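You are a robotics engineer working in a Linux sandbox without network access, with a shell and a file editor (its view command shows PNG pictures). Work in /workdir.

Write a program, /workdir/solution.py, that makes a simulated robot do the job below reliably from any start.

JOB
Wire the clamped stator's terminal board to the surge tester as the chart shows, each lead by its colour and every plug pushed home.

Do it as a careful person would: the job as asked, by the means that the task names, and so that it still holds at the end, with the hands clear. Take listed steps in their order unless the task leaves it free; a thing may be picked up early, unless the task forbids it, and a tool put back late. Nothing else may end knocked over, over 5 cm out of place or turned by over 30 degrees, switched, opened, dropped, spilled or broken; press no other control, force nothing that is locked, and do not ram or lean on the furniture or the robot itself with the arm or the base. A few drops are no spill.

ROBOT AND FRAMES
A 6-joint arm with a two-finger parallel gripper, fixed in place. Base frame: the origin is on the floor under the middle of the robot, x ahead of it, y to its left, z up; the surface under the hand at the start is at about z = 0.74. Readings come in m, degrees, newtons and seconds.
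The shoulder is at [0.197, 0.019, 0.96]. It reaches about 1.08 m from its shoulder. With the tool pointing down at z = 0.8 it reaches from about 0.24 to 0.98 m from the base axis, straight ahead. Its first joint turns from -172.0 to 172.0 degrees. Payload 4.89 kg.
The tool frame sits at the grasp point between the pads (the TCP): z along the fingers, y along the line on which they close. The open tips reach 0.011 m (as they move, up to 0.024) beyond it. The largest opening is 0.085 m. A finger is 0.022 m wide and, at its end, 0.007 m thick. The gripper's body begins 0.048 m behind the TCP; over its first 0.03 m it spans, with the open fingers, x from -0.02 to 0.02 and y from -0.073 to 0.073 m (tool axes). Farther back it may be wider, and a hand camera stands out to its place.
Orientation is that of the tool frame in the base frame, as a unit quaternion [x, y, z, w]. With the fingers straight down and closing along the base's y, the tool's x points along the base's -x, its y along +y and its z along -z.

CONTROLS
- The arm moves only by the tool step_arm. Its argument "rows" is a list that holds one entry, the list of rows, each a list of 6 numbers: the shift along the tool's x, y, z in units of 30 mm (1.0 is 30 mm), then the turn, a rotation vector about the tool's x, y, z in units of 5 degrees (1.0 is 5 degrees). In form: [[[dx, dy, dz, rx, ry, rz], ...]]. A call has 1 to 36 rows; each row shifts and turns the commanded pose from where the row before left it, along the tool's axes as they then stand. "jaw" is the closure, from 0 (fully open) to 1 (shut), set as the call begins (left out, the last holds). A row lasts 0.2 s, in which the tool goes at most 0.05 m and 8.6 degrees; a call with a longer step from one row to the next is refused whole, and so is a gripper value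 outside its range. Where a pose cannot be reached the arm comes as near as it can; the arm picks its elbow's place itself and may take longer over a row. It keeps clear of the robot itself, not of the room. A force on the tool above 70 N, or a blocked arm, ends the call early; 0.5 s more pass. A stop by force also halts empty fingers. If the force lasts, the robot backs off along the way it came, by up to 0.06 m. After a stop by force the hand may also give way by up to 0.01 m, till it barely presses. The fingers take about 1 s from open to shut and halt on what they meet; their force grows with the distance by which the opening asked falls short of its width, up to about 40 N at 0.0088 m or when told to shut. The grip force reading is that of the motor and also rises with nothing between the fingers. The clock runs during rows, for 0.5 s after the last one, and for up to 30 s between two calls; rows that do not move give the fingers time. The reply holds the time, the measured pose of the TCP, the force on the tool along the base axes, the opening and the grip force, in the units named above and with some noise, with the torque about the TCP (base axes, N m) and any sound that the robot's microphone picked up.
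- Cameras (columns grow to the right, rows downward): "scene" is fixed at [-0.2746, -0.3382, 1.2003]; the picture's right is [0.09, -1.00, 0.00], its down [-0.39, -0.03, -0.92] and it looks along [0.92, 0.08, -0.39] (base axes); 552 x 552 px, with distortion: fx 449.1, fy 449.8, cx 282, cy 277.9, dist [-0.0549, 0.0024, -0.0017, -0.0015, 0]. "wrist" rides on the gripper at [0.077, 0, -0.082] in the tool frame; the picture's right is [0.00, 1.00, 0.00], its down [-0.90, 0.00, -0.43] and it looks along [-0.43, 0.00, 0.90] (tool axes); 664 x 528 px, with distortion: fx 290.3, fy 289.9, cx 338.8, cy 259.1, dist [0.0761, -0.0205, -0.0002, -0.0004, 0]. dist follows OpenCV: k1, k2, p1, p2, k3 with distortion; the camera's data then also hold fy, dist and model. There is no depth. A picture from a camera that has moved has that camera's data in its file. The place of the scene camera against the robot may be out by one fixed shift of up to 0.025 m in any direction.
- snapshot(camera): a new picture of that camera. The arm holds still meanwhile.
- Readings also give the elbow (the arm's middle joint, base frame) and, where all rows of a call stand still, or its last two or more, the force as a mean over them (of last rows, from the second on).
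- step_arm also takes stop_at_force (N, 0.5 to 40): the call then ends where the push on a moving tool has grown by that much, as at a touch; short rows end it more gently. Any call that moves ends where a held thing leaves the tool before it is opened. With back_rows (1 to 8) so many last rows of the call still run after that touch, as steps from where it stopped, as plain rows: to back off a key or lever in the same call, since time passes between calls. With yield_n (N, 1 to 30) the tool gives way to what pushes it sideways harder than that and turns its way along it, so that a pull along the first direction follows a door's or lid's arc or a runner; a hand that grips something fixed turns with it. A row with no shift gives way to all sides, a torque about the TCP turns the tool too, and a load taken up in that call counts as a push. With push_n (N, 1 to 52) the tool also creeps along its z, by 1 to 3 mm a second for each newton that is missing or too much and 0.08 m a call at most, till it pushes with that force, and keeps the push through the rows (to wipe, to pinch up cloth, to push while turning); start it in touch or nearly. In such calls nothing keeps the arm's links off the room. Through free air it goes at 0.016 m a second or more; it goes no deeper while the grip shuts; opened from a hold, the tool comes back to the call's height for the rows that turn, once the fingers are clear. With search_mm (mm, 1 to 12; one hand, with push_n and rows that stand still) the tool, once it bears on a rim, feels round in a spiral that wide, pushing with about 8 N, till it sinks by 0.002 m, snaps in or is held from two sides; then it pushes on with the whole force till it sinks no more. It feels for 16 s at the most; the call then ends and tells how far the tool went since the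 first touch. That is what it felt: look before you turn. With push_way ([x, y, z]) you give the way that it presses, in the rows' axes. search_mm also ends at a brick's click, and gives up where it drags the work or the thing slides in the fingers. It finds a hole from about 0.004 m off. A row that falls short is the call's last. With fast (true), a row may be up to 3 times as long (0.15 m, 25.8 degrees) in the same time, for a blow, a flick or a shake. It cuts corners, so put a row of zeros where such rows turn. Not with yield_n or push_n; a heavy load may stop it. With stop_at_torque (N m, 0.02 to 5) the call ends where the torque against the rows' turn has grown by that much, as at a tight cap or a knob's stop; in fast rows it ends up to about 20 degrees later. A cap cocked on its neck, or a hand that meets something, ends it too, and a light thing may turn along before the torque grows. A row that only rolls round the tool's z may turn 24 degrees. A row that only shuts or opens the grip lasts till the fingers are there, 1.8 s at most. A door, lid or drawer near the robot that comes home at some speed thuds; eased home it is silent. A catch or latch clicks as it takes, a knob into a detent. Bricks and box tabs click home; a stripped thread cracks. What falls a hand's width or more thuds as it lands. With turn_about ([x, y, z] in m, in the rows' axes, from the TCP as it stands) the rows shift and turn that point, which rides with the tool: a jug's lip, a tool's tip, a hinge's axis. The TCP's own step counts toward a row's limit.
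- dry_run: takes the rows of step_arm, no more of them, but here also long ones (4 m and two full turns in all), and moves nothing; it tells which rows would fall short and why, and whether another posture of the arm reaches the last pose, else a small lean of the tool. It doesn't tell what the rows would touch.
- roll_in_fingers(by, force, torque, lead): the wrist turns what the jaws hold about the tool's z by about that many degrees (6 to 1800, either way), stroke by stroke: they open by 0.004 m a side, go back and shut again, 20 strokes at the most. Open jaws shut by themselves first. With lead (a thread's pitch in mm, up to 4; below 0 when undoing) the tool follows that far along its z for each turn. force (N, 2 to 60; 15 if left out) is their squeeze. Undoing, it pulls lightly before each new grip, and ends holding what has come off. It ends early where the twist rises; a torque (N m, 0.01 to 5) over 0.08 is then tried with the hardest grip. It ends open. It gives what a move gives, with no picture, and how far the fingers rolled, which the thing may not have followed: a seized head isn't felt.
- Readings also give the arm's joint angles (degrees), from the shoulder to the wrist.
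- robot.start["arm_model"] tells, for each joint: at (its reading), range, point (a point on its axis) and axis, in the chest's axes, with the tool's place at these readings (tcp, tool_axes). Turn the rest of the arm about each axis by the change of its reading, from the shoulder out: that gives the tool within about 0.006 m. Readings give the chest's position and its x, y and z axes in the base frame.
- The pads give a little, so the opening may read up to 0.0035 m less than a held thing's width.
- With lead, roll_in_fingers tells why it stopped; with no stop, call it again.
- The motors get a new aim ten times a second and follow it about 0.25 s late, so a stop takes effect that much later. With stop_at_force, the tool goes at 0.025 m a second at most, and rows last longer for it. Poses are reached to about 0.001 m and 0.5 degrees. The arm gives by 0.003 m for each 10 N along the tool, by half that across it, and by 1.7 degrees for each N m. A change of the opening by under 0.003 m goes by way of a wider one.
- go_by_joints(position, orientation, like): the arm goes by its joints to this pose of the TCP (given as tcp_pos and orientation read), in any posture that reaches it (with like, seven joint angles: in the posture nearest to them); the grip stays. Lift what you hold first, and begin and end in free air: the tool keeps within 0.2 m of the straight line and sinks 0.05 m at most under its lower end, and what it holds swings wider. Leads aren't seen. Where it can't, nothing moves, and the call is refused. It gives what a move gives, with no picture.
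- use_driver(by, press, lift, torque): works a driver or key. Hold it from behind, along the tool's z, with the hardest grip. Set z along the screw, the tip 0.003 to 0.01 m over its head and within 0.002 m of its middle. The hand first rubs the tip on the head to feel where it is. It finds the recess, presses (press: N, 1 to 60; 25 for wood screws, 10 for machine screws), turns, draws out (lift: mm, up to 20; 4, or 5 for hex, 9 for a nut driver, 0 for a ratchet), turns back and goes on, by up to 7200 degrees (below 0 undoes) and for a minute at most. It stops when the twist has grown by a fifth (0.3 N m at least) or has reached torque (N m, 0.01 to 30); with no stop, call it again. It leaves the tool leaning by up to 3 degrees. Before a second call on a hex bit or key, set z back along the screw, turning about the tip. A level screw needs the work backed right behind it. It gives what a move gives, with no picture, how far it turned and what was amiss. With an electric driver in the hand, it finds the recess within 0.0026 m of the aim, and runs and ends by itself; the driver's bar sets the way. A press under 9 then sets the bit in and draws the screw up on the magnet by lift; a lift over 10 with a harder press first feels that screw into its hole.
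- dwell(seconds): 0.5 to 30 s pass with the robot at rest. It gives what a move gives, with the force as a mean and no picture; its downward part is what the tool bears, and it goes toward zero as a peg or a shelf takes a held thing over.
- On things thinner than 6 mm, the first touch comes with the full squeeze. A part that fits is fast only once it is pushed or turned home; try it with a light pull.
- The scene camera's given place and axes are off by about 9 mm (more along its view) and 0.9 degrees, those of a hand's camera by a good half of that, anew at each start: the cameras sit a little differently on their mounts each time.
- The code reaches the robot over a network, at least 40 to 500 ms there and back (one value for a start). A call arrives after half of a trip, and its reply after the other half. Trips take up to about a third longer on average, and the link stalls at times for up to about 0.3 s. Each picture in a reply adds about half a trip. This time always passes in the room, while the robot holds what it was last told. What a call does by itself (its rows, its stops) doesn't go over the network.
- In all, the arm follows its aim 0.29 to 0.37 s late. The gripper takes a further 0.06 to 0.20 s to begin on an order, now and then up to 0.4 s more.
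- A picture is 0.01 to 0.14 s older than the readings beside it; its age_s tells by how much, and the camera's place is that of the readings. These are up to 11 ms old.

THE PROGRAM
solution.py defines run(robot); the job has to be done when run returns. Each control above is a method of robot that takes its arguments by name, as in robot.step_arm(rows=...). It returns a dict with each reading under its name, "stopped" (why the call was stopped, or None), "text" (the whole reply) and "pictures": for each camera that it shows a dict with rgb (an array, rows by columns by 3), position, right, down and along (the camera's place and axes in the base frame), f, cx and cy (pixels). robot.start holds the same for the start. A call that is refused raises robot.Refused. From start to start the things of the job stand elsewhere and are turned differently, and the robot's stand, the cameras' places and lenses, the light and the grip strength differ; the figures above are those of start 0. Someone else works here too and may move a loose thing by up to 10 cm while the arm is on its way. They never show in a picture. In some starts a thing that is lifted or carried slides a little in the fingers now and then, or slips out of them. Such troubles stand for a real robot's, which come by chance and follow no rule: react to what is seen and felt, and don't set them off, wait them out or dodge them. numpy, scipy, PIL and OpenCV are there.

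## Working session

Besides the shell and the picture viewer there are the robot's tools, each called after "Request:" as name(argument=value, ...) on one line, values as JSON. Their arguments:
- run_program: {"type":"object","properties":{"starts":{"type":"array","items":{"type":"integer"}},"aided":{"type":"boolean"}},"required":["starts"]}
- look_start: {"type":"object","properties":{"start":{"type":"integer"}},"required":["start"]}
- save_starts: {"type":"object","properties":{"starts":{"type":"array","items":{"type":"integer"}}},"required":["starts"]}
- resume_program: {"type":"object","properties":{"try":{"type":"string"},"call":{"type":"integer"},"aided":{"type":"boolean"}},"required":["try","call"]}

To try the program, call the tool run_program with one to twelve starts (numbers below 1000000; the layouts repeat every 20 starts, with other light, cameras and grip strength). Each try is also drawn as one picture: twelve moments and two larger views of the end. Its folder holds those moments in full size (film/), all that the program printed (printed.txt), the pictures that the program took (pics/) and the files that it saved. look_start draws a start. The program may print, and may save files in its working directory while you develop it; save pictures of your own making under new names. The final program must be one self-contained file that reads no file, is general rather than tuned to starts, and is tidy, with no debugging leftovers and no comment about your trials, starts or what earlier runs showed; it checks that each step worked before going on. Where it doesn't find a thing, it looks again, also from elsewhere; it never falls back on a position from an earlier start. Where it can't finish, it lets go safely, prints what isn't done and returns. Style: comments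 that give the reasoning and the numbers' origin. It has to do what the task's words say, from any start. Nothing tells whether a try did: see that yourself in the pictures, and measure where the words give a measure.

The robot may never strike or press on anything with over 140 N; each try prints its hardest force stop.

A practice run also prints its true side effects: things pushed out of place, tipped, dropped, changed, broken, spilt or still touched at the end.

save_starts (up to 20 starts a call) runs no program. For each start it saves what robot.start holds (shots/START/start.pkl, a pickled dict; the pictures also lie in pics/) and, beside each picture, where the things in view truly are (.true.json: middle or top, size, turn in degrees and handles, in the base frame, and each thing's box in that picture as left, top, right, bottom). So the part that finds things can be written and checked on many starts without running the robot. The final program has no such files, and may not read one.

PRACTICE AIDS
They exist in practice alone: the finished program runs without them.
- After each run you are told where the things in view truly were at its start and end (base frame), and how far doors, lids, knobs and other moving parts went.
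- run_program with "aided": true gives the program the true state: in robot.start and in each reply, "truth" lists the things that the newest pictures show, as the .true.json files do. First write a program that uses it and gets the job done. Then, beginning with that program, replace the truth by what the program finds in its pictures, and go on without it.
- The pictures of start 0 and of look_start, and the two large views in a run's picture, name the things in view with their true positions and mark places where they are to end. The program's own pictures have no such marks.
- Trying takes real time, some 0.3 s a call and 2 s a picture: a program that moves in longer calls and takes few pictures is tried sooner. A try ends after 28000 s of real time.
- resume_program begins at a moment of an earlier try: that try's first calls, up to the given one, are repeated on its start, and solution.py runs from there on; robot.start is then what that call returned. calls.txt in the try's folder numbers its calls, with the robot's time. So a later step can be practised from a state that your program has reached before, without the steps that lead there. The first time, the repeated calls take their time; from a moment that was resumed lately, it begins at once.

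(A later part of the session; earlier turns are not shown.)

```bash
cd /workdir && cat src/w_job.py
```

```text
# ---------------------------------------------------------------- getting about and looking

CAMERA = np.array([0.077, 0.0, -0.082])
SIGHT = unit([-0.24, 0.0, 0.97])   # in tool axes: the middle of that part of the picture which the fingers leave free
LOOPS = np.array([(-0.22, 0.10, -0.18, 0.18, 0.15)])   # the box round the panels in which wired leads hang


class Sight:
    """What one look down at the table shows: plugs, things that may be plugs, and the cables."""

    def __init__(self, view, bench, middle, loose):
        """`loose` tells how many plugs of each colour there are to find."""
        top = TopView(view, bench, RADIUS, middle, 0.33)
        self.plugs, self.doubtful = [], []
        for colour, count in loose.items():
            sure, doubtful = top.plugs(colour)
            self.plugs += sure[:count]
            self.doubtful += doubtful if len(sure) < count else []
        self.bench, self.loose, self.eye, self.cables = bench, loose, view.pos, TopView(view, bench, 0.002, middle, 0.33)

    def others(self, plug):
        return [p for p in self.plugs + self.doubtful if p is not plug]

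    def twins(self, plug):
        return [p for p in self.plugs if p.colour == plug.colour and p is not plug]

    def covers(self, plug):
        """How often other loose leads pass over this plug's share of its cable."""
        share = 0.52 if self.loose[plug.colour] == 2 else 0.7
        return self.cables.covers(plug, [colour for colour in self.loose if colour != plug.colour], share * LEAD)

    def sweeps(self, plug):
        """Whether this plug's twin lies between it and a unit, against which its cable would sweep the twin."""
        return any(self.bench.room(twin.middle) < min(0.09, self.bench.room(plug.middle)) for twin in self.twins(plug))


class Scout:
    """Moves the empty hand round the bench and looks."""

    def __init__(self, robot):
        self.robot, self.arm = robot, Arm(robot)
        self.base = self.arm.kin.base
        self.bench = None
        self.standing = {}    # socket: colour of the plug that is home in it
        self.last_seen = {}   # colour: where a loose plug of it was seen last
        self.side = 1         # of the panels, left or right, on which the hand worked last
        self.phantoms = []    # places at which a closer look showed no plug

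    def sockets_with(self, colour):
        return [socket for socket, c in self.standing.items() if c == colour]

    def open_colours(self):
        return [colour for colour in COLOURS if len(self.sockets_with(colour)) < 2]

    def obstacles(self, half=0.008, top=BODY + BOOT + 0.003, but=None):
        """The fixed things and a box round every standing plug."""
        feet = self.bench.local(self.bench.sockets[[socket for socket in self.standing if socket != but]])
        return np.vstack([self.bench.boxes] + [(u - half, u + half, v - half, v + half, h + top) for u, v, h in feet])

    def with_arches(self):
        """The fixed things and the space in which the springy cables of standing plugs arch, up to 0.16 m high."""
        if not self.bench:
            return None
        v = self.bench.local(self.bench.sockets[list(self.standing)])[:, 1]
        return np.vstack([self.bench.boxes] + [(-0.12, 0.06, x - 0.06, x + 0.06, 0.16) for x in v])

    def clearance(self, path, opening, kin=None, boxes=None):
        """For each pose the gap between hand or arm and the things on the bench.

        Near a joint's limit a degree counts as a millimetre, so that one margin serves for both."""
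        kin = kin or self.arm.kin
        places, axes = np.array([p for p, _ in path]), np.array([R for _, R in path])
        q = kin.joints(places, axes)
        margin = np.degrees(kin.margin(q)) / 1000
        gaps = np.where(margin > 0.004, 1.0, np.where(margin > 0, margin, -1.0))
        good = gaps > -1
        if self.bench is not None and good.any():
            balls = hand_balls(opening)
            points = np.concatenate([places[good, None] + np.einsum("nij,kj->nki", axes[good], balls[:, :3]), kin.forward(q[good])[2]], 1)
            radii = np.r_[balls[:, 3], 0.065, 0.08, 0.075, 0.065]   # the hand, then the forearm and the wrist's housings
            # The finger tips may come right down to the table, so they are not held against it.
            over_table = points[..., 2] - self.bench.table + np.where(radii < 0.005, 0.03, 0)
            room = np.minimum(self.bench.room(points, self.obstacles() if boxes is None else boxes), over_table)
            gaps[good] = np.minimum(gaps[good], (room - radii).min(1))
        return gaps

    def passable(self, path, opening, gap, kin=None):
        """Whether the arm can run through all the poses, keeping this gap and with no joint passing its end stop."""
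        q = (kin or self.arm.kin).joints(np.array([p for p, _ in path]), np.array([R for _, R in path]))
        return np.abs(np.diff(q, axis=0)).max(initial=0) < 0.5 and self.clearance(path, opening, kin).min() > gap

    def among_loops(self, path):
        return (self.clearance(path, 0.06, boxes=LOOPS) < 0) & bool(self.standing)

    def move(self, path, wary=False, settle=1, **options):
        """Follow a path.  Among the wired leads, stop at a pull of 5 N, since 9 N on a cable would draw its plug."""
        inside = np.flatnonzero(self.among_loops(path) | wary)
        first, last = (inside[0], inside[-1] + 1) if len(inside) else (0, 0)
        parts = [(part, guard) for part, guard in ((path[:first], {}), (path[first:last], {"stop_at_force": 5}), (path[last:], {})) if part]
        return all(self.arm.follow(part, settle=settle * (part is parts[-1][0]), **options, **guard) for part, guard in parts)

    def swing(self, a, b):
        """Poses from a to b with every joint turning evenly, which keeps them all within their ranges."""
        kin = self.arm.kin
        qa, qb = kin.joints(*a)[0], kin.joints(*b)[0]
        if np.isnan(qa + qb).any():
            return between(a, b)
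        q = np.linspace(qa, qb, int(np.abs(qb - qa).max() / np.radians(2)) + 3)[1:-1]
        q[:, :2] = np.maximum(q[:, :2], kin.mast(q) + 0.075)
        return list(zip(*kin.forward(q)[:2])) + [b]

    def raised(self, pose, z):
        """The pose lifted towards height z, drawn in or out from the shoulder as far as the arm's reach asks."""
        inward = heading(bearing(self.base - pose[0]))
        for share in (1, 0.7, 0.4):
            for back in sorted(np.arange(-0.1, 0.2, 0.01), key=abs):
                lifted = (pose[0] + UP * share * max(z - pose[0][2], 0) + inward * back, pose[1])
                if self.clearance([lifted], 0.03)[0] > 0.004 and self.passable(between(pose, lifted), 0.03, -0.01):
                    return lifted
        return pose

    def rise(self):
        """Lift the hand out from among the wired leads."""
        arm = self.arm
        for pull, turn in ((4, 180), (4, 90), (4, -90), (5, 0), (6, 180), (8, 90), (12, -90), (20, 0)):
            if not self.among_loops([arm.aim])[0] or arm.follow(between(arm.aim, self.raised(arm.aim, self.bench.table + 0.22)), stop_at_force=pull):
                return
            note("hooked", arm.force, self.bench.local(arm.pose[0]))
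            # Give the cable slack and step out from under it, first away from the side on which the camera stands out.
            low = moved(arm.aim, -0.025 * UP)
            path = through(arm.aim, low, moved(low, 0.07 * heading(bearing(arm.aim[1][:, 0]) + np.radians(turn))))
            free = np.argmax(np.r_[self.clearance(path, arm.width) < 0.002, True])
            if free:
                arm.follow(path[:free], stop_at_force=3)
        raise Trouble("the hand is caught in a cable")

    def travel(self, goal, kin=None, opening=None, settle=2):
        """Take the empty hand to a pose, over the top of the leads that stand in the sockets."""
        arm = self.arm
        self.rise()
        if kin not in (None, arm.kin):
            self.change_posture(kin, bearing(goal[0] - self.base))
        table = self.bench.table if self.bench else TABLE
        ways = []
        for height in (0.17, 0.23, 0.30, 0.37):
            a, b = self.raised(arm.aim, table + height), self.raised(goal, table + height)
            over = self.swing(a, b)
            gap = min(min(p[2] for p, _ in over) - table - 0.12, self.clearance(over, 0.085, boxes=self.with_arches()).min())
            ways.append((min(gap, 0.02) if self.among_loops(over).any() else gap, between(arm.aim, a) + over + between(b, goal)))
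            if ways[-1][0] > 0.02:
                break
        arrived = self.move(max(ways, key=lambda way: way[0])[1], opening=opening, settle=settle)
        if not arrived and not arm.reading["stopped"]:
            # The arm would not take some pose on that way; high over the bench it can find a way of its own.
            arm.go(*self.raised(arm.aim, table + 0.4))
            arm.go_by_joints(*self.raised(goal, table + 0.4), arm.kin)
            arrived = self.move(between(arm.aim, goal), opening=opening, settle=settle)
        if not arrived:
            raise Trouble(f"the arm was stopped on its way: {arm.reading['stopped'] or 'out of reach'}")
        arm.trim()

    def change_posture(self, kin, towards):
        """The wrist is turned over high above the table and near the base, where nothing stands."""
        arm = self.arm
        # Farther left than 0.7 the elbow would meet the mast.  Where the arm finds no way, another place is tried.
        for yaw in (np.clip(towards, -1.2, 0.7), -0.5, 0.0, -0.9, 0.4):
            place = np.r_[self.base[:2], 1.13] + 0.45 * heading(yaw)
            self.travel((place, tool_axes(yaw, 0.5, np.pi - arm.kin.sense * 0.9)), settle=0)
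            with suppress(Trouble):
                arm.go_by_joints(place, tool_axes(yaw, 0.5, np.pi - 0.9 * (kin.sense > 0)), kin)
            if arm.kin is kin:
                return
            note("no turn", yaw)
        raise Trouble("the wrist did not turn over")

    def viewpoint(self, target, distance, yaw=None, lean=0.25, roll=0.0):
        """The free pose nearest to one that looks at the target along `yaw`, `lean` from straight down."""
        yaw = bearing(target - self.base) if yaw is None else yaw
        poses, costs = [], []
        for farther in (0, 0.06, 0.12):
            for turn in np.radians([0, -15, 15, -30, 30, -50, 50, -75, 75, -110, 110]):
                for more in np.radians(np.arange(-24, 50, 6)):
                    sight = heading(yaw + turn) * np.sin(lean + more) - UP * np.cos(lean + more)
                    axes = Rot.from_rotvec(sight * roll).as_matrix() @ tool_axes(yaw + turn, lean + more + np.arcsin(-SIGHT[0]), np.pi)
                    poses.append((target - sight * (distance + farther) - axes @ CAMERA, axes))
                    costs.append(abs(more) + 0.4 * abs(turn) + 6 * farther)
        costs = np.where((self.clearance(poses, 0.085) > 0.03) & ~self.among_loops(poses), costs, np.inf)
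        if np.isinf(costs.min()):
            raise Trouble("no pose to look from")
        return poses[costs.argmin()]

    def look_at(self, target, distance, **how):
        self.travel(self.viewpoint(target, distance, **how), opening=0.085)
        return self.arm.look()

    def find_units(self, aside):
        """Rough places of the board and the tester, and a view of them.  Glare may hide either, so the looks are pooled."""
        arm, base, z = self.arm, self.base, TABLE + PANEL_HEIGHT
        hints = [found[0][:3] for picture in self.robot.start["pictures"].values() for found in find_panels(View(picture), z, base) if found]
        own = bearing(np.array(self.robot.start["tcp_pos"]) - base)
        sweep = [np.r_[base[:2], z] + 0.55 * heading(np.clip(own + a, -1.5, 1.5)) for a in (0, -0.6, 0.6, -1.2, 1.2, -1.8, 1.8)]
        targets = ([np.median(hints, axis=0)] if hints else []) + sweep
        if arm.kin is not arm.postures[0]:
            self.change_posture(arm.postures[0], bearing(targets[0] - base))
        boards, testers = [], []
        for target in targets:
            # Where one unit shows, the hand looks at it from other sides.
            for turn, lean in ((0, 0.25), (0.5, 0.5), (-0.5, 0.5), (0, 0.65)):
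                view = self.look_at(target, 0.40, yaw=bearing(target - base) + aside + turn, lean=lean)
                new = find_panels(view, z, base)
                boards, testers = new[0] + boards, new[1] + testers
                note("units", len(new[0]), len(new[1]), len(hints))
                if side_by_side(boards, testers):
                    return side_by_side(boards, testers), view
                if any(new):
                    target = (new[0] + new[1])[0][:3]
                elif lean == 0.25 and not (hints and target is targets[0]):
                    break
        raise Trouble("the terminal board and the tester were not found")

    def survey(self, aside):
        """Fit both panels and the hand camera's mount to views from several sides, all turned by `aside`."""
        self.bench, self.arm.mount = None, np.zeros(6)
        panels, *views = self.find_units(aside)
        self.bench = bench = Bench(panels)
        for v, distance, turn, lean, roll in ((0.03, 0.24, -0.5, 0.3, -0.9), (-0.03, 0.24, 0.5, 0.3, 0.9), (0, 0.22, 0, 0.75, 0)):
            views.append(self.look_at(bench.at(0, v, PANEL_HEIGHT), distance, yaw=bench.yaw + aside + turn, lean=lean, roll=roll))
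        # Glare can hide a ring and the white one may not show at all; five of a panel's six pin its grid down.
        for distance, turn, lean in ((0.28, 0, 0.1), (0.26, -0.3, 0.6), (0.26, 0.3, 0.6), (0.2, 0, 0.4)):
            panels = [best_window(views, panel) for panel in panels]
            for reach in (0.006, 0.003, 0.002):
                sightings = [(view, p, i, ring_centre(view, point, reach))
                             for view in views for p in (0, 1) for i, point in enumerate(grid_points(panels[p]))]
                sightings = [s for s in sightings if s[3] is not None]
                self.arm.mount, panels, miss = calibrate(sightings, panels)
            self.bench = bench = Bench(panels)
            twice = np.bincount([6 * s[1] + s[2] for s in sightings], minlength=12) >= 2
            if min(twice[:6].sum(), twice[6:].sum()) >= 5 and miss < 0.5:
                note("survey", len(sightings), miss, self.arm.mount, panels)
                return views
            note("more", len(sightings), miss)
            views.append(self.look_at(bench.at(0, 0, PANEL_HEIGHT), distance, yaw=bench.yaw + aside + turn, lean=lean))
        raise Trouble("the sockets could not be made out")

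    def colours_of_sockets(self, views, aside):
        """The lead's colour for each of the twelve sockets, from the chart.  The tester's own rings tell which group is its."""
        bench = self.bench
        circle = 0.008 * np.array([heading(a) for a in np.linspace(0, 2 * np.pi, 24)])
        rings = np.array([np.median(sample(view.rgb, view.project(bench.sockets[6:, None] + circle)), axis=1) for view in views])
        # Glare only adds light, so each ring is taken from the view in which it is darkest but one.
        rings = name_colours(rings[np.argsort(rings.sum(2), axis=0)[1], np.arange(6)])[0]
        for distance, turn, lean in ((0.38, 0, 0.9), (0.33, 0.3, 1.0), (0.43, -0.3, 0.8), (0.30, 0, 0.8)):
            groups = read_chart(self.look_at(bench.at(0.28, 0, 0.12), distance, yaw=bench.yaw + aside + turn, lean=lean), bench)
            note("chart", groups, rings)
            if groups:
                return groups[1] + groups[0] if groups[0] == rings != groups[1] else groups[0] + groups[1]
        raise Trouble("the chart could not be read")

    def study(self):
        """Find the sockets and return their colours; if that fails, begin anew with other viewpoints."""
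        for aside in (0, 0.25, -0.25):
            try:
                return self.colours_of_sockets(self.survey(aside), aside)
            except Trouble as trouble:
                print(f"Looking again: {trouble}")
        raise Trouble("the wiring was not begun")

    def overview(self, target, distance=0.37, turn=0.0):
        """Look down at the table."""
        loose = {colour: 2 - len(self.sockets_with(colour)) for colour in self.open_colours()}
        sight = Sight(self.look_at(target, distance, yaw=self.bench.yaw + turn), self.bench, target, loose)
        sight.plugs = [p for p in sight.plugs if p.quality > 0.9 or all(p.gap(place) > 0.01 for place in self.phantoms)]
        self.last_seen.update({plug.colour: plug.face for plug in sorted(sight.plugs, key=lambda p: p.quality)})
        return sight

    def find(self, colours):
        """A sight that shows a loose plug of one of these colours, or None."""
        bench = self.bench
        hints = bench.local([self.last_seen.get(colour, bench.origin) for colour in colours])[:, :2]
        # The leads lie beside the panels, but may have been drawn to the front.  One side is finished before the other.
        places = [(u, v * side) for u, v in ((0.05, 0.33), (-0.1, 0.15), (-0.1, 0.45)) for side in (1, -1)]
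        places.sort(key=lambda p: np.linalg.norm(hints - p, axis=1).min() + 0.1 * (p[0] < 0) + 0.15 * (p[1] * self.side < 0))
        looks = [(bench.at(*p), 0.37, 0.0) for p in places] + [(bench.at(*p), 0.3, -0.6 * np.sign(p[1])) for p in places[:3]]
        closer = 3
        while looks:
            sight = self.overview(*looks.pop(0))
            if any(p.colour in colours for p in sight.plugs):
                return sight
            for rough in [p for p in sight.doubtful if p.colour in colours][:min(closer, 1)]:
                closer -= 1
                looks.insert(0, (rough.middle, 0.25, 0.0))
        return None
```

```bash
cd /workdir && sed -n 1,250p src/x_hands.py
```

```text
# ---------------------------------------------------------------- taking a plug and pushing it home

PAD_CORNER = np.array([-0.011, 0.0, 0.024])   # the corner of a nearly shut pad that is lowest in a leaning hand
ROUND_PLUG = 0.024   # opening that clears a plug by 4.5 mm a side, too little to gather a cable in with it
LOOK_UP = 0.05       # height over a grasp from which the plug is seen between the fingers
THICK, THIN = (0.0125, 0.0162), (0.0006, 0.0055)   # what the shut fingers read on a plug's body, and on a pin or a cable


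def plug_in_hand(slant):
    """Face and way, in tool axes, of a plug taken from the table at this angle between its pin and the fingers.

    The pads' corner reaches 6.5 mm below the plug's axis, 1 mm short of the table."""
    way = np.array([np.sin(slant), 0, np.cos(slant)])
    above = np.array([np.cos(slant), 0, -np.sin(slant)])
    return PAD_CORNER + 0.0065 * above + (0.0065 * (np.tan(slant) - 1 / np.tan(slant)) / 2 + HOLD) * way, way


def grasp_pose(plug, slant):
    axes = tool_axes(bearing(plug.way), np.pi / 2 - slant + np.arcsin(plug.way[2]), np.pi)
    return plug.face - axes @ plug_in_hand(slant)[0], axes


def upright_pose(point, held, yaw):
    """The pose in which the held plug points straight down with its face at `point`, the fingers leaning out along `yaw`."""
    face, way = held
    axes = tool_axes(yaw, np.arctan2(way[0], way[2]), 0)
    axes = Rot.from_rotvec(np.cross(axes @ way, -UP)).as_matrix() @ axes
    return point - axes @ face, axes


def slip(held, now):
    """By how much a plug has turned in the fingers, and how far it has slid out of them."""
    (face, way), (new_face, new_way) = held, now
    return np.arctan2(new_way[0], new_way[2]) - np.arctan2(way[0], way[2]), (new_face - face - HOLD * (new_way - way)) @ new_way


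def at_height(pose, z):
    return np.r_[pose[0][:2], z], pose[1]


def fingers_fit(pose, opening, others):
    """Whether the fingers' ends, which are 3.5 mm thick to either side of these points, stay 1 mm off other plugs."""
    points = pose[0] + np.array([(x, s * (opening / 2 + 0.0035), z) for s in (-1, 1) for x in (-0.009, 0, 0.009)
                                 for z in (0.021, 0.012, 0.003)]) @ pose[1].T
    return all(other.gap(points).min() > 0.0045 for other in others)


class Hands(Scout):
    """Takes plugs from the table and puts them into sockets."""

    def __init__(self, robot):
        super().__init__(robot)
        self.gripped = None   # the widths that the fingers read for as long as they hold what they were closed on
        self.wary = False     # whether the lead at hand has given trouble, so that it is carried slowly
        self.threaded = False   # whether another lead passes over the one at hand
        self.spots = []       # where something has been gripped or laid since the last plug went home

    def worn(self, points, radius):
        """How often each of these places has been tried in vain."""
        return sum((np.linalg.norm(points - spot, axis=-1) < radius for spot in self.spots), np.zeros(np.shape(points)[:-1]))

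    def turning_path(self, start, goal, face, corners, kin, gap):
        """Poses that take a held plug's face through corners (u, v, h) while the hand turns over, or None."""
        roll = np.sign((kin.joints(*goal) - kin.joints(*start))[0, 5])
        if np.isnan(roll):
            return None
        a, b = (Rot.from_matrix(pose[1]).as_euler("ZYZ") for pose in (start, goal))
        turn = np.array([wrap(b[0] - a[0]), b[1] - a[1], roll * ((roll * (b[2] - a[2])) % (2 * np.pi))])
        first, last = (self.bench.local(pose[0] + pose[1] @ face) for pose in (start, goal))
        corners = np.array([first, *corners, last])
        marks = np.r_[0, np.cumsum(np.linalg.norm(np.diff(corners, axis=0), axis=1) + 1e-6)]
        along = np.linspace(0, marks[-1], max(70, int(marks[-1] / 0.01)))
        points = self.bench.origin + np.array([np.interp(along, marks, c) for c in corners.T]).T @ self.bench.frame
        for begin, end in ((0.15, 0.85), (0.4, 1.0), (0.0, 0.5), (0.65, 1.0)):
            angles = a + ramp((along - marks[1]) / (marks[-1] - marks[1]), begin, end)[:, None] * turn
            if corners[:, 2].max() > 0.3:
                angles += self.steering(points, angles, face, kin, gap)
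            axes = Rot.from_euler("ZYZ", angles).as_matrix()
            path = list(zip(points - axes @ face, axes))
            if self.passable(path, 0.015, gap, kin):
                return path
        return None

    def steering(self, points, angles, face, kin, gap):
        """The least changes of the hand's yaw and lean that keep a high path within the arm's reach and end stops.

        It is the cheapest way through a grid of such changes, which is searched at every fifth point."""
        changes = np.stack(np.meshgrid(np.arange(-7, 8) * 0.17, np.arange(-8, 3) * 0.15, [0], indexing="ij"), -1)[:, :, 0]
        size = np.linalg.norm(changes, axis=-1)
        keys, tables = np.linspace(0, len(points) - 1, len(points) // 5).astype(int), [np.where(size, np.inf, 0)]
        for k in keys[1:]:
            axes = Rot.from_euler("ZYZ", angles[k] + changes.reshape(-1, 3)).as_matrix()
            gaps = self.clearance(list(zip(points[k] - axes @ face, axes)), 0.015, kin).reshape(size.shape)
            tables.append(minimum_filter(tables[-1], 3, mode="nearest") + np.where(gaps > gap, size + 3 * (gaps < 0.01), np.inf))
            if np.isinf(tables[-1].min()):
                return 0
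        way = [np.zeros(3)]
        for table in tables[-2::-1]:
            way.insert(0, changes.reshape(-1, 3)[np.where(np.abs(changes - way[0]).max(-1) < 0.2, table, np.inf).argmin()])
        return np.array([np.interp(np.arange(len(points)), keys, column) for column in np.transpose(way)]).T

    def carry_path(self, start, held, socket, yaw, kin, gap, detour=()):
        """Poses that take a held plug to above a socket and turn it upright, or None.

        After the corners of the detour, if any, the way leads over the table in front of the panels, so that the
        cable trails there and not over the sockets, and high enough to pass over the other leads."""
        point = self.bench.sockets[socket]
        u, v, h = self.bench.local(start[0] + start[1] @ held[0])
        for high in (0.18, 0.155, 0.13) if len(self.standing) > 1 else (0.13,):
            goal = upright_pose(point + UP * (high - PANEL_HEIGHT), held, yaw)
            for lane, rise in ((-0.10, 0.06), (-0.10, 0.12), (-0.13, 0.06), (-0.05, 0.12)):
                corners = [(u, v, max(rise, h)), *detour, (min(lane, u), np.clip(v, -0.25, 0.25), high), (lane, self.bench.local(point)[1], high)]
                path = self.turning_path(start, goal, held[0], corners, kin, gap)
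                if path:
                    return path
        return None

    def lifting_path(self, start, held, socket, yaw, kin, landing):
        """A carry that first lifts the whole lead clear and lets its far plug down at `landing`, or None.

        The hand rises over the cable, so that what lies across it slides off nearly in its place.  At 0.46 m the
        far plug touches down; drawn toward the robot, it tips over so that its pin points away."""
        u, v, _ = self.bench.local(start[0] + start[1] @ (held[0] - 0.13 * held[1]))
        to_u, to_v, _ = self.bench.local(landing)
        for top, back in product((0.6, 0.55), (0.2, 0.12)):
            path = self.carry_path(start, held, socket, yaw, kin, 0.002,
                                   [(u, v, 0.3), (u, v, top), (to_u, to_v, top), (to_u, to_v, 0.46), (to_u - back, to_v, 0.27)])
            if path:
                return path
        return None

    def insertion_yaws(self, held, socket, kin):
        """The directions of the fingers with which a plug so held can go into the socket, with their gaps to other leads."""
        yaws = self.bench.yaw + np.radians(np.arange(-90, 91, 10))
        home = [upright_pose(self.bench.sockets[socket] - UP * 0.002, held, yaw) for yaw in yaws]
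        boxes = self.obstacles(but=socket)
        good = self.clearance(home, ROUND_PLUG, kin, boxes) > 0.001
        for shift in (lambda axes: UP * 0.09, lambda axes: axes[:, 2] * -0.07):
            good &= self.clearance([moved(pose, shift(pose[1])) for pose in home], ROUND_PLUG, kin, boxes) > 0
        # A standing plug's cable arches up to 7 cm over the panel.
        return yaws[good], self.clearance(home, ROUND_PLUG, kin, self.obstacles(0.02, 0.07, socket))[good]

    def plan(self, plug, others, socket, postures=None):
        """The best way to take this plug and put it in: (posture, slant, yaw at the socket), or None."""
        bench = self.bench
        mates = self.sockets_with(plug.colour)
        side = np.sign(((bench.sockets[mates[0]] if mates else plug.face) - bench.sockets[socket]) @ bench.left)
        options = []
        for kin in postures or self.arm.postures:
            for slant in np.radians([30, 35, 40, 45]):
                grasp, held = grasp_pose(plug, slant), plug_in_hand(slant)
                if (self.clearance([grasp, moved(grasp, UP * LOOK_UP)], ROUND_PLUG, kin).min() < 0.003
                        or not fingers_fit(grasp, ROUND_PLUG, others)):
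                    continue
                for yaw, gap in zip(*self.insertion_yaws(held, socket, kin)):
                    roll = np.sign((kin.joints(*upright_pose(bench.sockets[socket], held, yaw)) - kin.joints(*grasp))[0, 5])
                    # The cable ends up on the side to which the hand rolls; a hand turned that way lets it fall to the front.
                    cost = (abs(yaw - bench.yaw - roll * 0.9) + 0.8 * (roll != side) + 3 * abs(slant - np.radians(32))
                            + 25 * max(-gap, 0) + 0.4 * (kin is not self.arm.kin) + 0.3 * (kin.sense > 0))
                    options.append((cost, kin, slant, yaw))
        for _, kin, slant, yaw in sorted(options, key=lambda o: o[0])[:20]:
            if self.carry_path(grasp_pose(plug, slant), plug_in_hand(slant), socket, yaw, kin, 0.002):
                return kin, slant, yaw
        return None

    def handiness(self, middles, yaws, others, postures=None):
        """For plugs that would lie so: 1 if they and slightly different ones can be taken, less if only some can."""
        bench = self.bench
        ways = np.c_[np.cos(yaws), np.sin(yaws), 0 * yaws]
        faces = middles + ways * BODY / 2
        u, v, _ = bench.local(middles).T
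        # The table ends 0.21 m in front of the panels' middle and 0.6 m to either side.
        free = (u > -0.15) & (np.abs(v) < 0.52) & (np.minimum(bench.room(faces + ways * PIN), bench.room(faces - ways * BODY)) > 0.012)
        for other in others:
            free &= other.gap(middles) > 0.03
        slant, share = np.radians(35), np.zeros(len(faces))
        for swivel in (-0.25, 0, 0.25) if free.any() else ():
            axes = Rot.from_euler("ZYZ", [(yaw + swivel, np.pi / 2 + slant, np.pi) for yaw in yaws[free]]).as_matrix()
            poses = list(zip(faces[free] - axes @ plug_in_hand(slant)[0], axes))
            share[free] += np.max([(self.clearance(poses, 0.045, kin) > 0.004) * (0.9 if kin.sense > 0 else 1)
                                   for kin in postures or self.arm.postures], 0) / 3
        return share

    def landing(self, plug, sight):
        """A free and handy place for this plug's twin if their lead has to be lifted clear, else None.

        A lead that is threaded through another would carry that along like a ring on a string."""
        bench = self.bench
        if self.sockets_with(plug.colour) or not (self.threaded or sight.sweeps(plug)):
            return None
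        side = np.sign(bench.local(plug.middle)[1])
        places = np.array([bench.at(u, v * side, RADIUS) for u in np.arange(0.06, 0.19, 0.03) for v in np.arange(0.24, 0.46, 0.03)])
        # The plug comes to lie up to 9 cm nearer than it touches down, and some 2 cm to either side.
        rests = [places - bench.away * back + bench.left * aside for back, aside in ((0.03, 0), (0.06, -0.02), (0.06, 0.02), (0.09, 0))]
        others = [p for p in sight.others(plug) if p.colour != plug.colour]
        cost = sum(1.5 * (1 - self.handiness(rest, np.full(len(rest), bench.yaw), others)) + sight.cables.clutter(rest, 0.02, plug.colour)
                   + 20 * np.maximum(0.07 - bench.room(rest), 0) for rest in rests)
        return places[(cost + 4 * np.linalg.norm(places - plug.middle, axis=1)).argmin()]

    def reach(self, goal):
        """Go gently to a pose in two legs; the second makes up for what the joints' friction left over in the first."""
        arm = self.arm
        short = moved(goal, unit(arm.aim[0] - goal[0]) * 0.012)
        if arm.go(*short, step=0.02, settle=2, stop_at_force=7):
            arm.go(goal[0] + short[0] - arm.pose[0], goal[1], step=0.004, settle=2, stop_at_force=7)
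        # A finger that stands on a cable stays 4 mm high, which still gives a grip.
        if arm.pose[0][2] - goal[0][2] > 0.005:
            raise Trouble("the fingers did not get down beside the plug")

    def close(self, widths):
        self.arm.grip(0)
        self.arm.trim()
        self.gripped = widths
        note("grip", self.arm.width, self.arm.force)
        if not widths[0] < self.arm.width < widths[1]:
            self.gripped = None
            raise Trouble(f"the fingers closed to {self.arm.width * 1000:.1f} mm, not on what they were meant for alone")

    def holding(self):
        return self.gripped is not None and self.arm.width > self.gripped[0]

    def let_go(self):
        """Open and lift the hand.  If it has carried a lead, it comes upright, so that the cable slides off the fingers."""
        arm, carried, self.gripped = self.arm, self.gripped, None
        if arm.width < 0.02:
            arm.grip(ROUND_PLUG)
        arm.trim()
        place, axes = arm.aim
        tips, lean, paths = place + 0.02 * axes[:, 2], np.arccos(np.clip(-axes[2, 2], -1, 1)), []
        for rest in (0.1, 0.3, 0.5) if carried and lean > 0.7 else ():
            turn = Rot.from_rotvec(unit(np.cross(UP, axes[:, 2])) * (lean - rest)).as_matrix()
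            steep = (tips + turn @ (place - tips) + 0.02 * UP, turn @ axes)
            paths.append(through(arm.aim, steep, moved(steep, 0.06 * UP)))
        plain = between(arm.aim, self.raised(arm.aim, place[2] + 0.05))
        self.move(next((path for path in paths if self.passable(path, ROUND_PLUG, 0)), plain), step=0.02, settle=0)

    def grip_plug(self, plug, kin, pose_for, opening=ROUND_PLUG):
        """Look at a lying plug once more from just above and close the fingers on it.  Returns the plug as gripped."""
        arm = self.arm
        self.travel(moved(pose_for(plug), UP * LOOK_UP), kin, opening=ROUND_PLUG)
        near = fit_lying(arm.look(), plug)
        note("near", near.quality, (near.face - plug.face) * 1000, near.way[2])
        if near.quality < 0.6:
            raise Trouble("the plug is not where it was seen")
        if self.clearance([pose_for(near)], opening)[0] < 0:
            raise Trouble("there is no room for the hand at the plug")
        if opening != ROUND_PLUG:
            arm.grip(opening)
        self.reach(pose_for(near))
```

```bash
cd /workdir && sed -n 250,470p src/x_hands.py
```

```text
        self.reach(pose_for(near))
        self.close(THICK if opening == ROUND_PLUG else THIN)
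        return near

    def carry(self, path, step=0.03, settle=2, wary=False):
        arrived = self.move(path, wary, settle, step=step) if wary else self.arm.follow(path, step, settle)
        if not self.holding():
            raise Trouble("the plug slipped out of the fingers")
        if not arrived:
            raise Trouble(f"the hand was stopped on its way: {self.arm.reading['stopped'] or 'out of reach'}")

    def connect(self, plug, sight, socket):
        """Take a plug as it lies and put it into its socket.  Returns whether there was a way to."""
        plan = self.plan(plug, sight.others(plug), socket)
        if plan:
            kin, slant, yaw = plan
            note("plan", kin.sense, np.degrees(slant), np.degrees(yaw - self.bench.yaw), self.bench.local(plug.face))
            self.spots.append(plug.middle)
            self.deliver(self.grip_plug(plug, kin, lambda p: grasp_pose(p, slant)), socket, yaw, self.landing(plug, sight))
        return bool(plan)

    def deliver(self, plug, socket, yaw, landing):
        """Take the plug just gripped to its socket and push it home.  If it will not go in, it goes back to the table."""
        arm = self.arm
        place, axes = arm.pose
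        held = (plug.face - place) @ axes * [1, 0, 1], unit(plug.way @ axes * [1, 0, 1])
        path = self.carry_path(arm.aim, held, socket, yaw, arm.kin, -0.004)
        if not path:
            raise Trouble("there is no way from here to the socket")
        lifting = landing is not None and self.lifting_path(arm.aim, held, socket, yaw, arm.kin, landing)
        note("lift", landing is not None and self.bench.local(landing), bool(lifting)) if landing is not None else 0
        try:
            self.carry(lifting or path, wary=bool(lifting) or self.wary or self.among_loops(path[:1])[0])
            self.seat(held, socket, yaw)
        except Trouble:
            if self.holding():
                self.go_back(path)
            raise
        self.standing[socket] = plug.colour
        self.withdraw()

    def go_back(self, path):
        """Take the held plug back along a path to just above its start.  Returns whether nothing held it up."""
        arm = self.arm
        k = np.argmin([np.linalg.norm((p - arm.pose[0]) * [1, 1, 0.3]) + 0.1 * np.linalg.norm(R - arm.pose[1]) for p, R in path])
        back = through(arm.aim, at_height(arm.aim, max(path[k][0][2], arm.aim[0][2])), path[k])
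        return arm.follow(back + [pose for pose in path[k::-1] if pose[0][2] > path[0][0][2] + 0.025], stop_at_force=12)

    def set_down(self):
        """Lower what the hand holds till it touches, so that it does not fall when the fingers open."""
        arm = self.arm
        lowest = (arm.aim[0] + np.array([PAD_CORNER, PAD_CORNER * [-1, 1, 1]]) @ arm.aim[1].T)[:, 2].min()
        if lowest > self.bench.table + 0.005:
            arm.go(*moved(arm.aim, UP * (self.bench.table + 0.002 - lowest)), step=0.004, stop_at_force=3)

    def measure_hold(self, held):
        """The plug's place in the fingers, seen against two backgrounds."""
        arm = self.arm
        sights = [(arm.look(), arm.pose)]
        self.carry([moved(arm.aim, -0.015 * UP - 0.02 * self.bench.away)])
        sights.append((arm.look(), arm.pose))
        face, way = plug_between_fingers(sights, held)
        turn, slide = slip(held, (face, way))
        note("held", *held, np.degrees(turn), slide * 1000, face[1] * 1000)
        # The pictures may be out by -7 to 4 degrees and by 2 mm; within that, the grasp itself tells more.
        if -7 < np.degrees(turn) < 4:
            face, way = held[0] * [1, 0, 1] + [0, face[1], 0] + held[1] * slide * (abs(slide) > 0.002), held[1]
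        return face, way

    def seat(self, held, socket, yaw):
        """From above its socket, push the held plug home until it snaps."""
        arm, point = self.arm, self.bench.sockets[socket]
        above, tried = arm.aim[0][2], []
        for attempt in range(4):
            held = self.measure_hold(held)
            yaws = sorted(self.insertion_yaws(held, socket, arm.kin)[0], key=lambda y: abs(y - yaw) + sum(abs(y - t) < 0.3 for t in tried))
            # The hand keeps its height while it turns, unless the wrist's end stop is in the way up there.
            ways = [(y, between(arm.aim, at_height(upright_pose(point, held, y), z))) for y in yaws for z in (arm.aim[0][2], point[2] + 0.12)]
            yaw, path = next((way for way in ways if self.passable(way[1], 0.015, 0)), (yaw, None))
            if not path or not 0.25 < held[1][0] < 0.75:
                raise Trouble("the plug has slid in the fingers")
            tried.append(yaw)
            home = upright_pose(point, held, yaw)
            self.carry(path, settle=0)
            # The hand may come down on another lead's arch, which gives way to a firmer push.
            if arm.go(*moved(home, UP * (PIN + 0.008)), step=0.02, settle=2, stop_at_force=9 + 4 * attempt):
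                for stroke in (2 * attempt, 2 * attempt + 1, None):
                    snaps = arm.heard("snap")
                    home = self.find_mouth(home)
                    if not home:
                        break
                    snapped, lowest = self.push_home(home, snaps), arm.pose[0][2]
                    if snapped and self.sits_flat():
                        return
                    self.draw_out(0.017)
                    if not snapped and lowest < home[0][2] - 0.004:
                        raise Trouble("the plug gave way in the fingers instead of going in")
                    if stroke is not None:
                        # The plug's face has stopped on a squeezed cable; this much higher the pin's tip is 1 mm over the panel.
                        self.rake(at_height(home, lowest + 0.0142 + 0.0006 * snapped), stroke)
            arm.trim()
            self.carry([moved(arm.aim, UP * 0.03)], step=0.01, settle=0)
            self.carry(between(arm.aim, at_height(arm.aim, above)), wary=True)
        raise Trouble("the plug did not go into its socket")

    def find_mouth(self, home):
        """Dab the pin on the panel till it sinks in.  Returns `home` moved to where it did, or None.

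        Sliding the pin about under a push would turn the plug in the fingers.  Each dab goes to where the mouth
        most likely is: the aim is out by some 1.7 mm along the fingers and 1 mm across, now and then by more."""
        def taken(offsets):
            return ramp(np.linalg.norm(offsets[..., :2], axis=-1), 0.0016, 0.0008)

        arm, ahead = self.arm, heading(bearing(home[1][:, 2]))
        along, across = (m.ravel() * 0.0005 for m in np.mgrid[-16:17, -8:9])
        spots = along[:, None] * ahead + across[:, None] * np.cross(UP, ahead)
        belief = (1 + ((along / 0.0017) ** 2 + (across / 0.001) ** 2) / 4) ** -3
        lag = (arm.aim[0] - arm.pose[0]) * [1, 1, 0]   # what the joints' friction has left over
        heights = []
        for _ in range(14):
            spot = spots[(taken(spots[:, None] - spots) @ belief).argmax()]
            over = moved(home, spot + lag + UP * (PIN + 0.004))
            arm.follow([at_height(arm.aim, over[0][2]), over, at_height(over, home[0][2] + 0.005)], step=0.003, settle=2, stop_at_force=6)
            heights.append(arm.pose[0][2] - home[0][2])
            # On the panel the pin leaves the plug 14 to 16 mm high; a little lower, it is sticking in the mouth.
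            if 0.0105 < heights[-1] < (heights[-2] - 0.0017 if len(heights) > 1 else 0.013):
                note("stick", heights[-1] * 1000)
                arm.go(*at_height(arm.aim, home[0][2] + 0.005), step=0.003, settle=2, stop_at_force=10)
            off = arm.pose[0] - home[0]
            note("in", spot * 1000, off * 1000, arm.force)
            if self.holding() and off[2] < 0.0105:
                return moved(home, off * [1, 1, 0])
            # Touches that keep coming too early, or later and later, show that the plug is not held as measured.
            if not self.holding() or len(heights) > 2 and (min(heights[-3:]) > 0.0185 or max(heights[-2:]) < np.median(heights[:3]) - 0.0008):
                return None
            belief *= 1 - 0.9 * taken(spots - off)
            lag += 0.5 * (spot - off) * [1, 1, 0]
        return None

    def push_home(self, home, snaps, strokes=3):
        """Press the plug down; returns whether there have been more snaps than `snaps`.

        The detent takes 12 to 17 N and the arm gives 3 mm for 10 N; from about 22 N on the plug slides in the fingers."""
        arm = self.arm
        for depth in 0.0065 + 0.0025 * np.arange(strokes):
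            arm.go(*at_height(arm.aim, home[0][2] - depth), step=0.002, settle=3)
            note("home", (arm.pose[0] - home[0]) * 1000, arm.force, arm.heard("snap") - snaps)
            if arm.force[2] > (12 if arm.heard("snap") > snaps else 21) or arm.reading["stopped"]:
                break
        return arm.heard("snap") > snaps

    def sits_flat(self):
        """Take the push off a plug that has snapped.  On the panel it rises by 0.2 mm at most, on a cable by 0.5 mm or more."""
        arm, pressed = self.arm, self.arm.pose[0][2]
        arm.go(*arm.pose, settle=2)
        if arm.force[2] > 0:
            arm.go(*moved(arm.aim, UP * 0.0003 * (arm.force[2] + 1)), settle=2)
        note("flat", (arm.pose[0][2] - pressed) * 1000, arm.force)
        return arm.pose[0][2] - pressed < 0.00035

    def draw_out(self, height):
        """Lift the held plug out of its socket.  Returns whether it was heard to pop."""
        arm, pops = self.arm, self.arm.heard("pop")
        arm.go(*at_height(arm.aim, arm.pose[0][2] + height), step=0.004, settle=2)
        return arm.heard("pop") > pops

    def rake(self, centre, stroke):
        """Use the pin, which is just over the panel at the pose `centre`, to push aside a cable that has got under the plug."""
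        arm, bench = self.arm, self.bench
        note("rake", stroke, arm.force)
        angles = bench.yaw + np.arange(16) * np.pi / 8
        steps = np.arange(0.003, 0.064, 0.003)
        free = [np.argmax(np.r_[self.clearance([moved(centre, heading(a) * s) for s in steps], 0.015) < 0.003, True]) * 0.003 for a in angles]

        def spot(angle, distance, up=0.0):
            room = np.interp(angle, angles, free, period=2 * np.pi)
            return moved(centre, heading(angle) * min(distance, room) + UP * up)

        # Ever wider spirals take turns with straight strokes to each side.
        if stroke % 2 == 0:
            path = [spot(2 * np.pi * t, (0.02 + 0.008 * stroke) * min(t, 1)) for t in np.linspace(0, 2, 97)]
        else:
            angle = bench.yaw + {1: np.pi, 3: 0, 5: np.pi / 2, 7: -np.pi / 2}[stroke]
            path = [spot(0, 0, 0.02), spot(angle + np.pi, 0.016, 0.02), spot(angle + np.pi, 0.016), spot(angle, 0.06)]
        arm.follow(path, step=0.008, settle=0, stop_at_force=8)
        arm.follow(through(arm.aim, moved(arm.aim, UP * 0.003), moved(centre, UP * 0.003)), step=0.008, settle=2, stop_at_force=8)

    def withdraw(self):
        """Take the push off a standing plug, open, and leave along the fingers and then upward."""
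        arm = self.arm
        self.gripped = None
        arm.go(*arm.pose, settle=0)
        arm.grip(ROUND_PLUG)
        arm.trim()
        arm.go(arm.aim[0] - arm.aim[1][:, 2] * 0.06, step=0.02, stop_at_force=4)
        self.rise()

    def reach_standing(self, home, kin):
        """Set the open fingers round a plug that stands in its socket, coming along them."""
        self.travel(moved(home, home[1][:, 2] * -0.07), kin, opening=ROUND_PLUG)
        self.reach(home)

    def press_in(self, socket):
        """Take hold of a plug that may stand proud and push it home.  If the fingers find none, the socket counts as empty."""
        arm, held = self.arm, plug_in_hand(np.radians(35))
        ways = [(gap - (kin is not arm.kin), kin, yaw) for kin in arm.postures for yaw, gap in zip(*self.insertion_yaws(held, socket, kin))]
        if not ways:
            raise Trouble("there is no room for the hand at a standing plug")
        # Each try comes from another side, in case a cable was in the way.
        _, kin, yaw = max(ways, key=lambda way: way[0] - 0.02 * self.worn(self.bench.sockets[socket] - 0.05 * heading(way[2]), 0.02))
        self.spots.append(self.bench.sockets[socket] - 0.05 * heading(yaw))
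        # Held 5 mm higher than usual, the plug can be pushed all the way before the fingers meet the panel.
        home = upright_pose(self.bench.sockets[socket] + UP * 0.005, held, yaw)
        self.reach_standing(home, kin)
        arm.grip(0)
        note("press", socket, arm.width, np.degrees(yaw - self.bench.yaw), kin.sense)
        if arm.width < THICK[0]:
            del self.standing[socket]
        else:
            self.push_home(home, arm.heard("snap"), strokes=5)
        self.withdraw()
```

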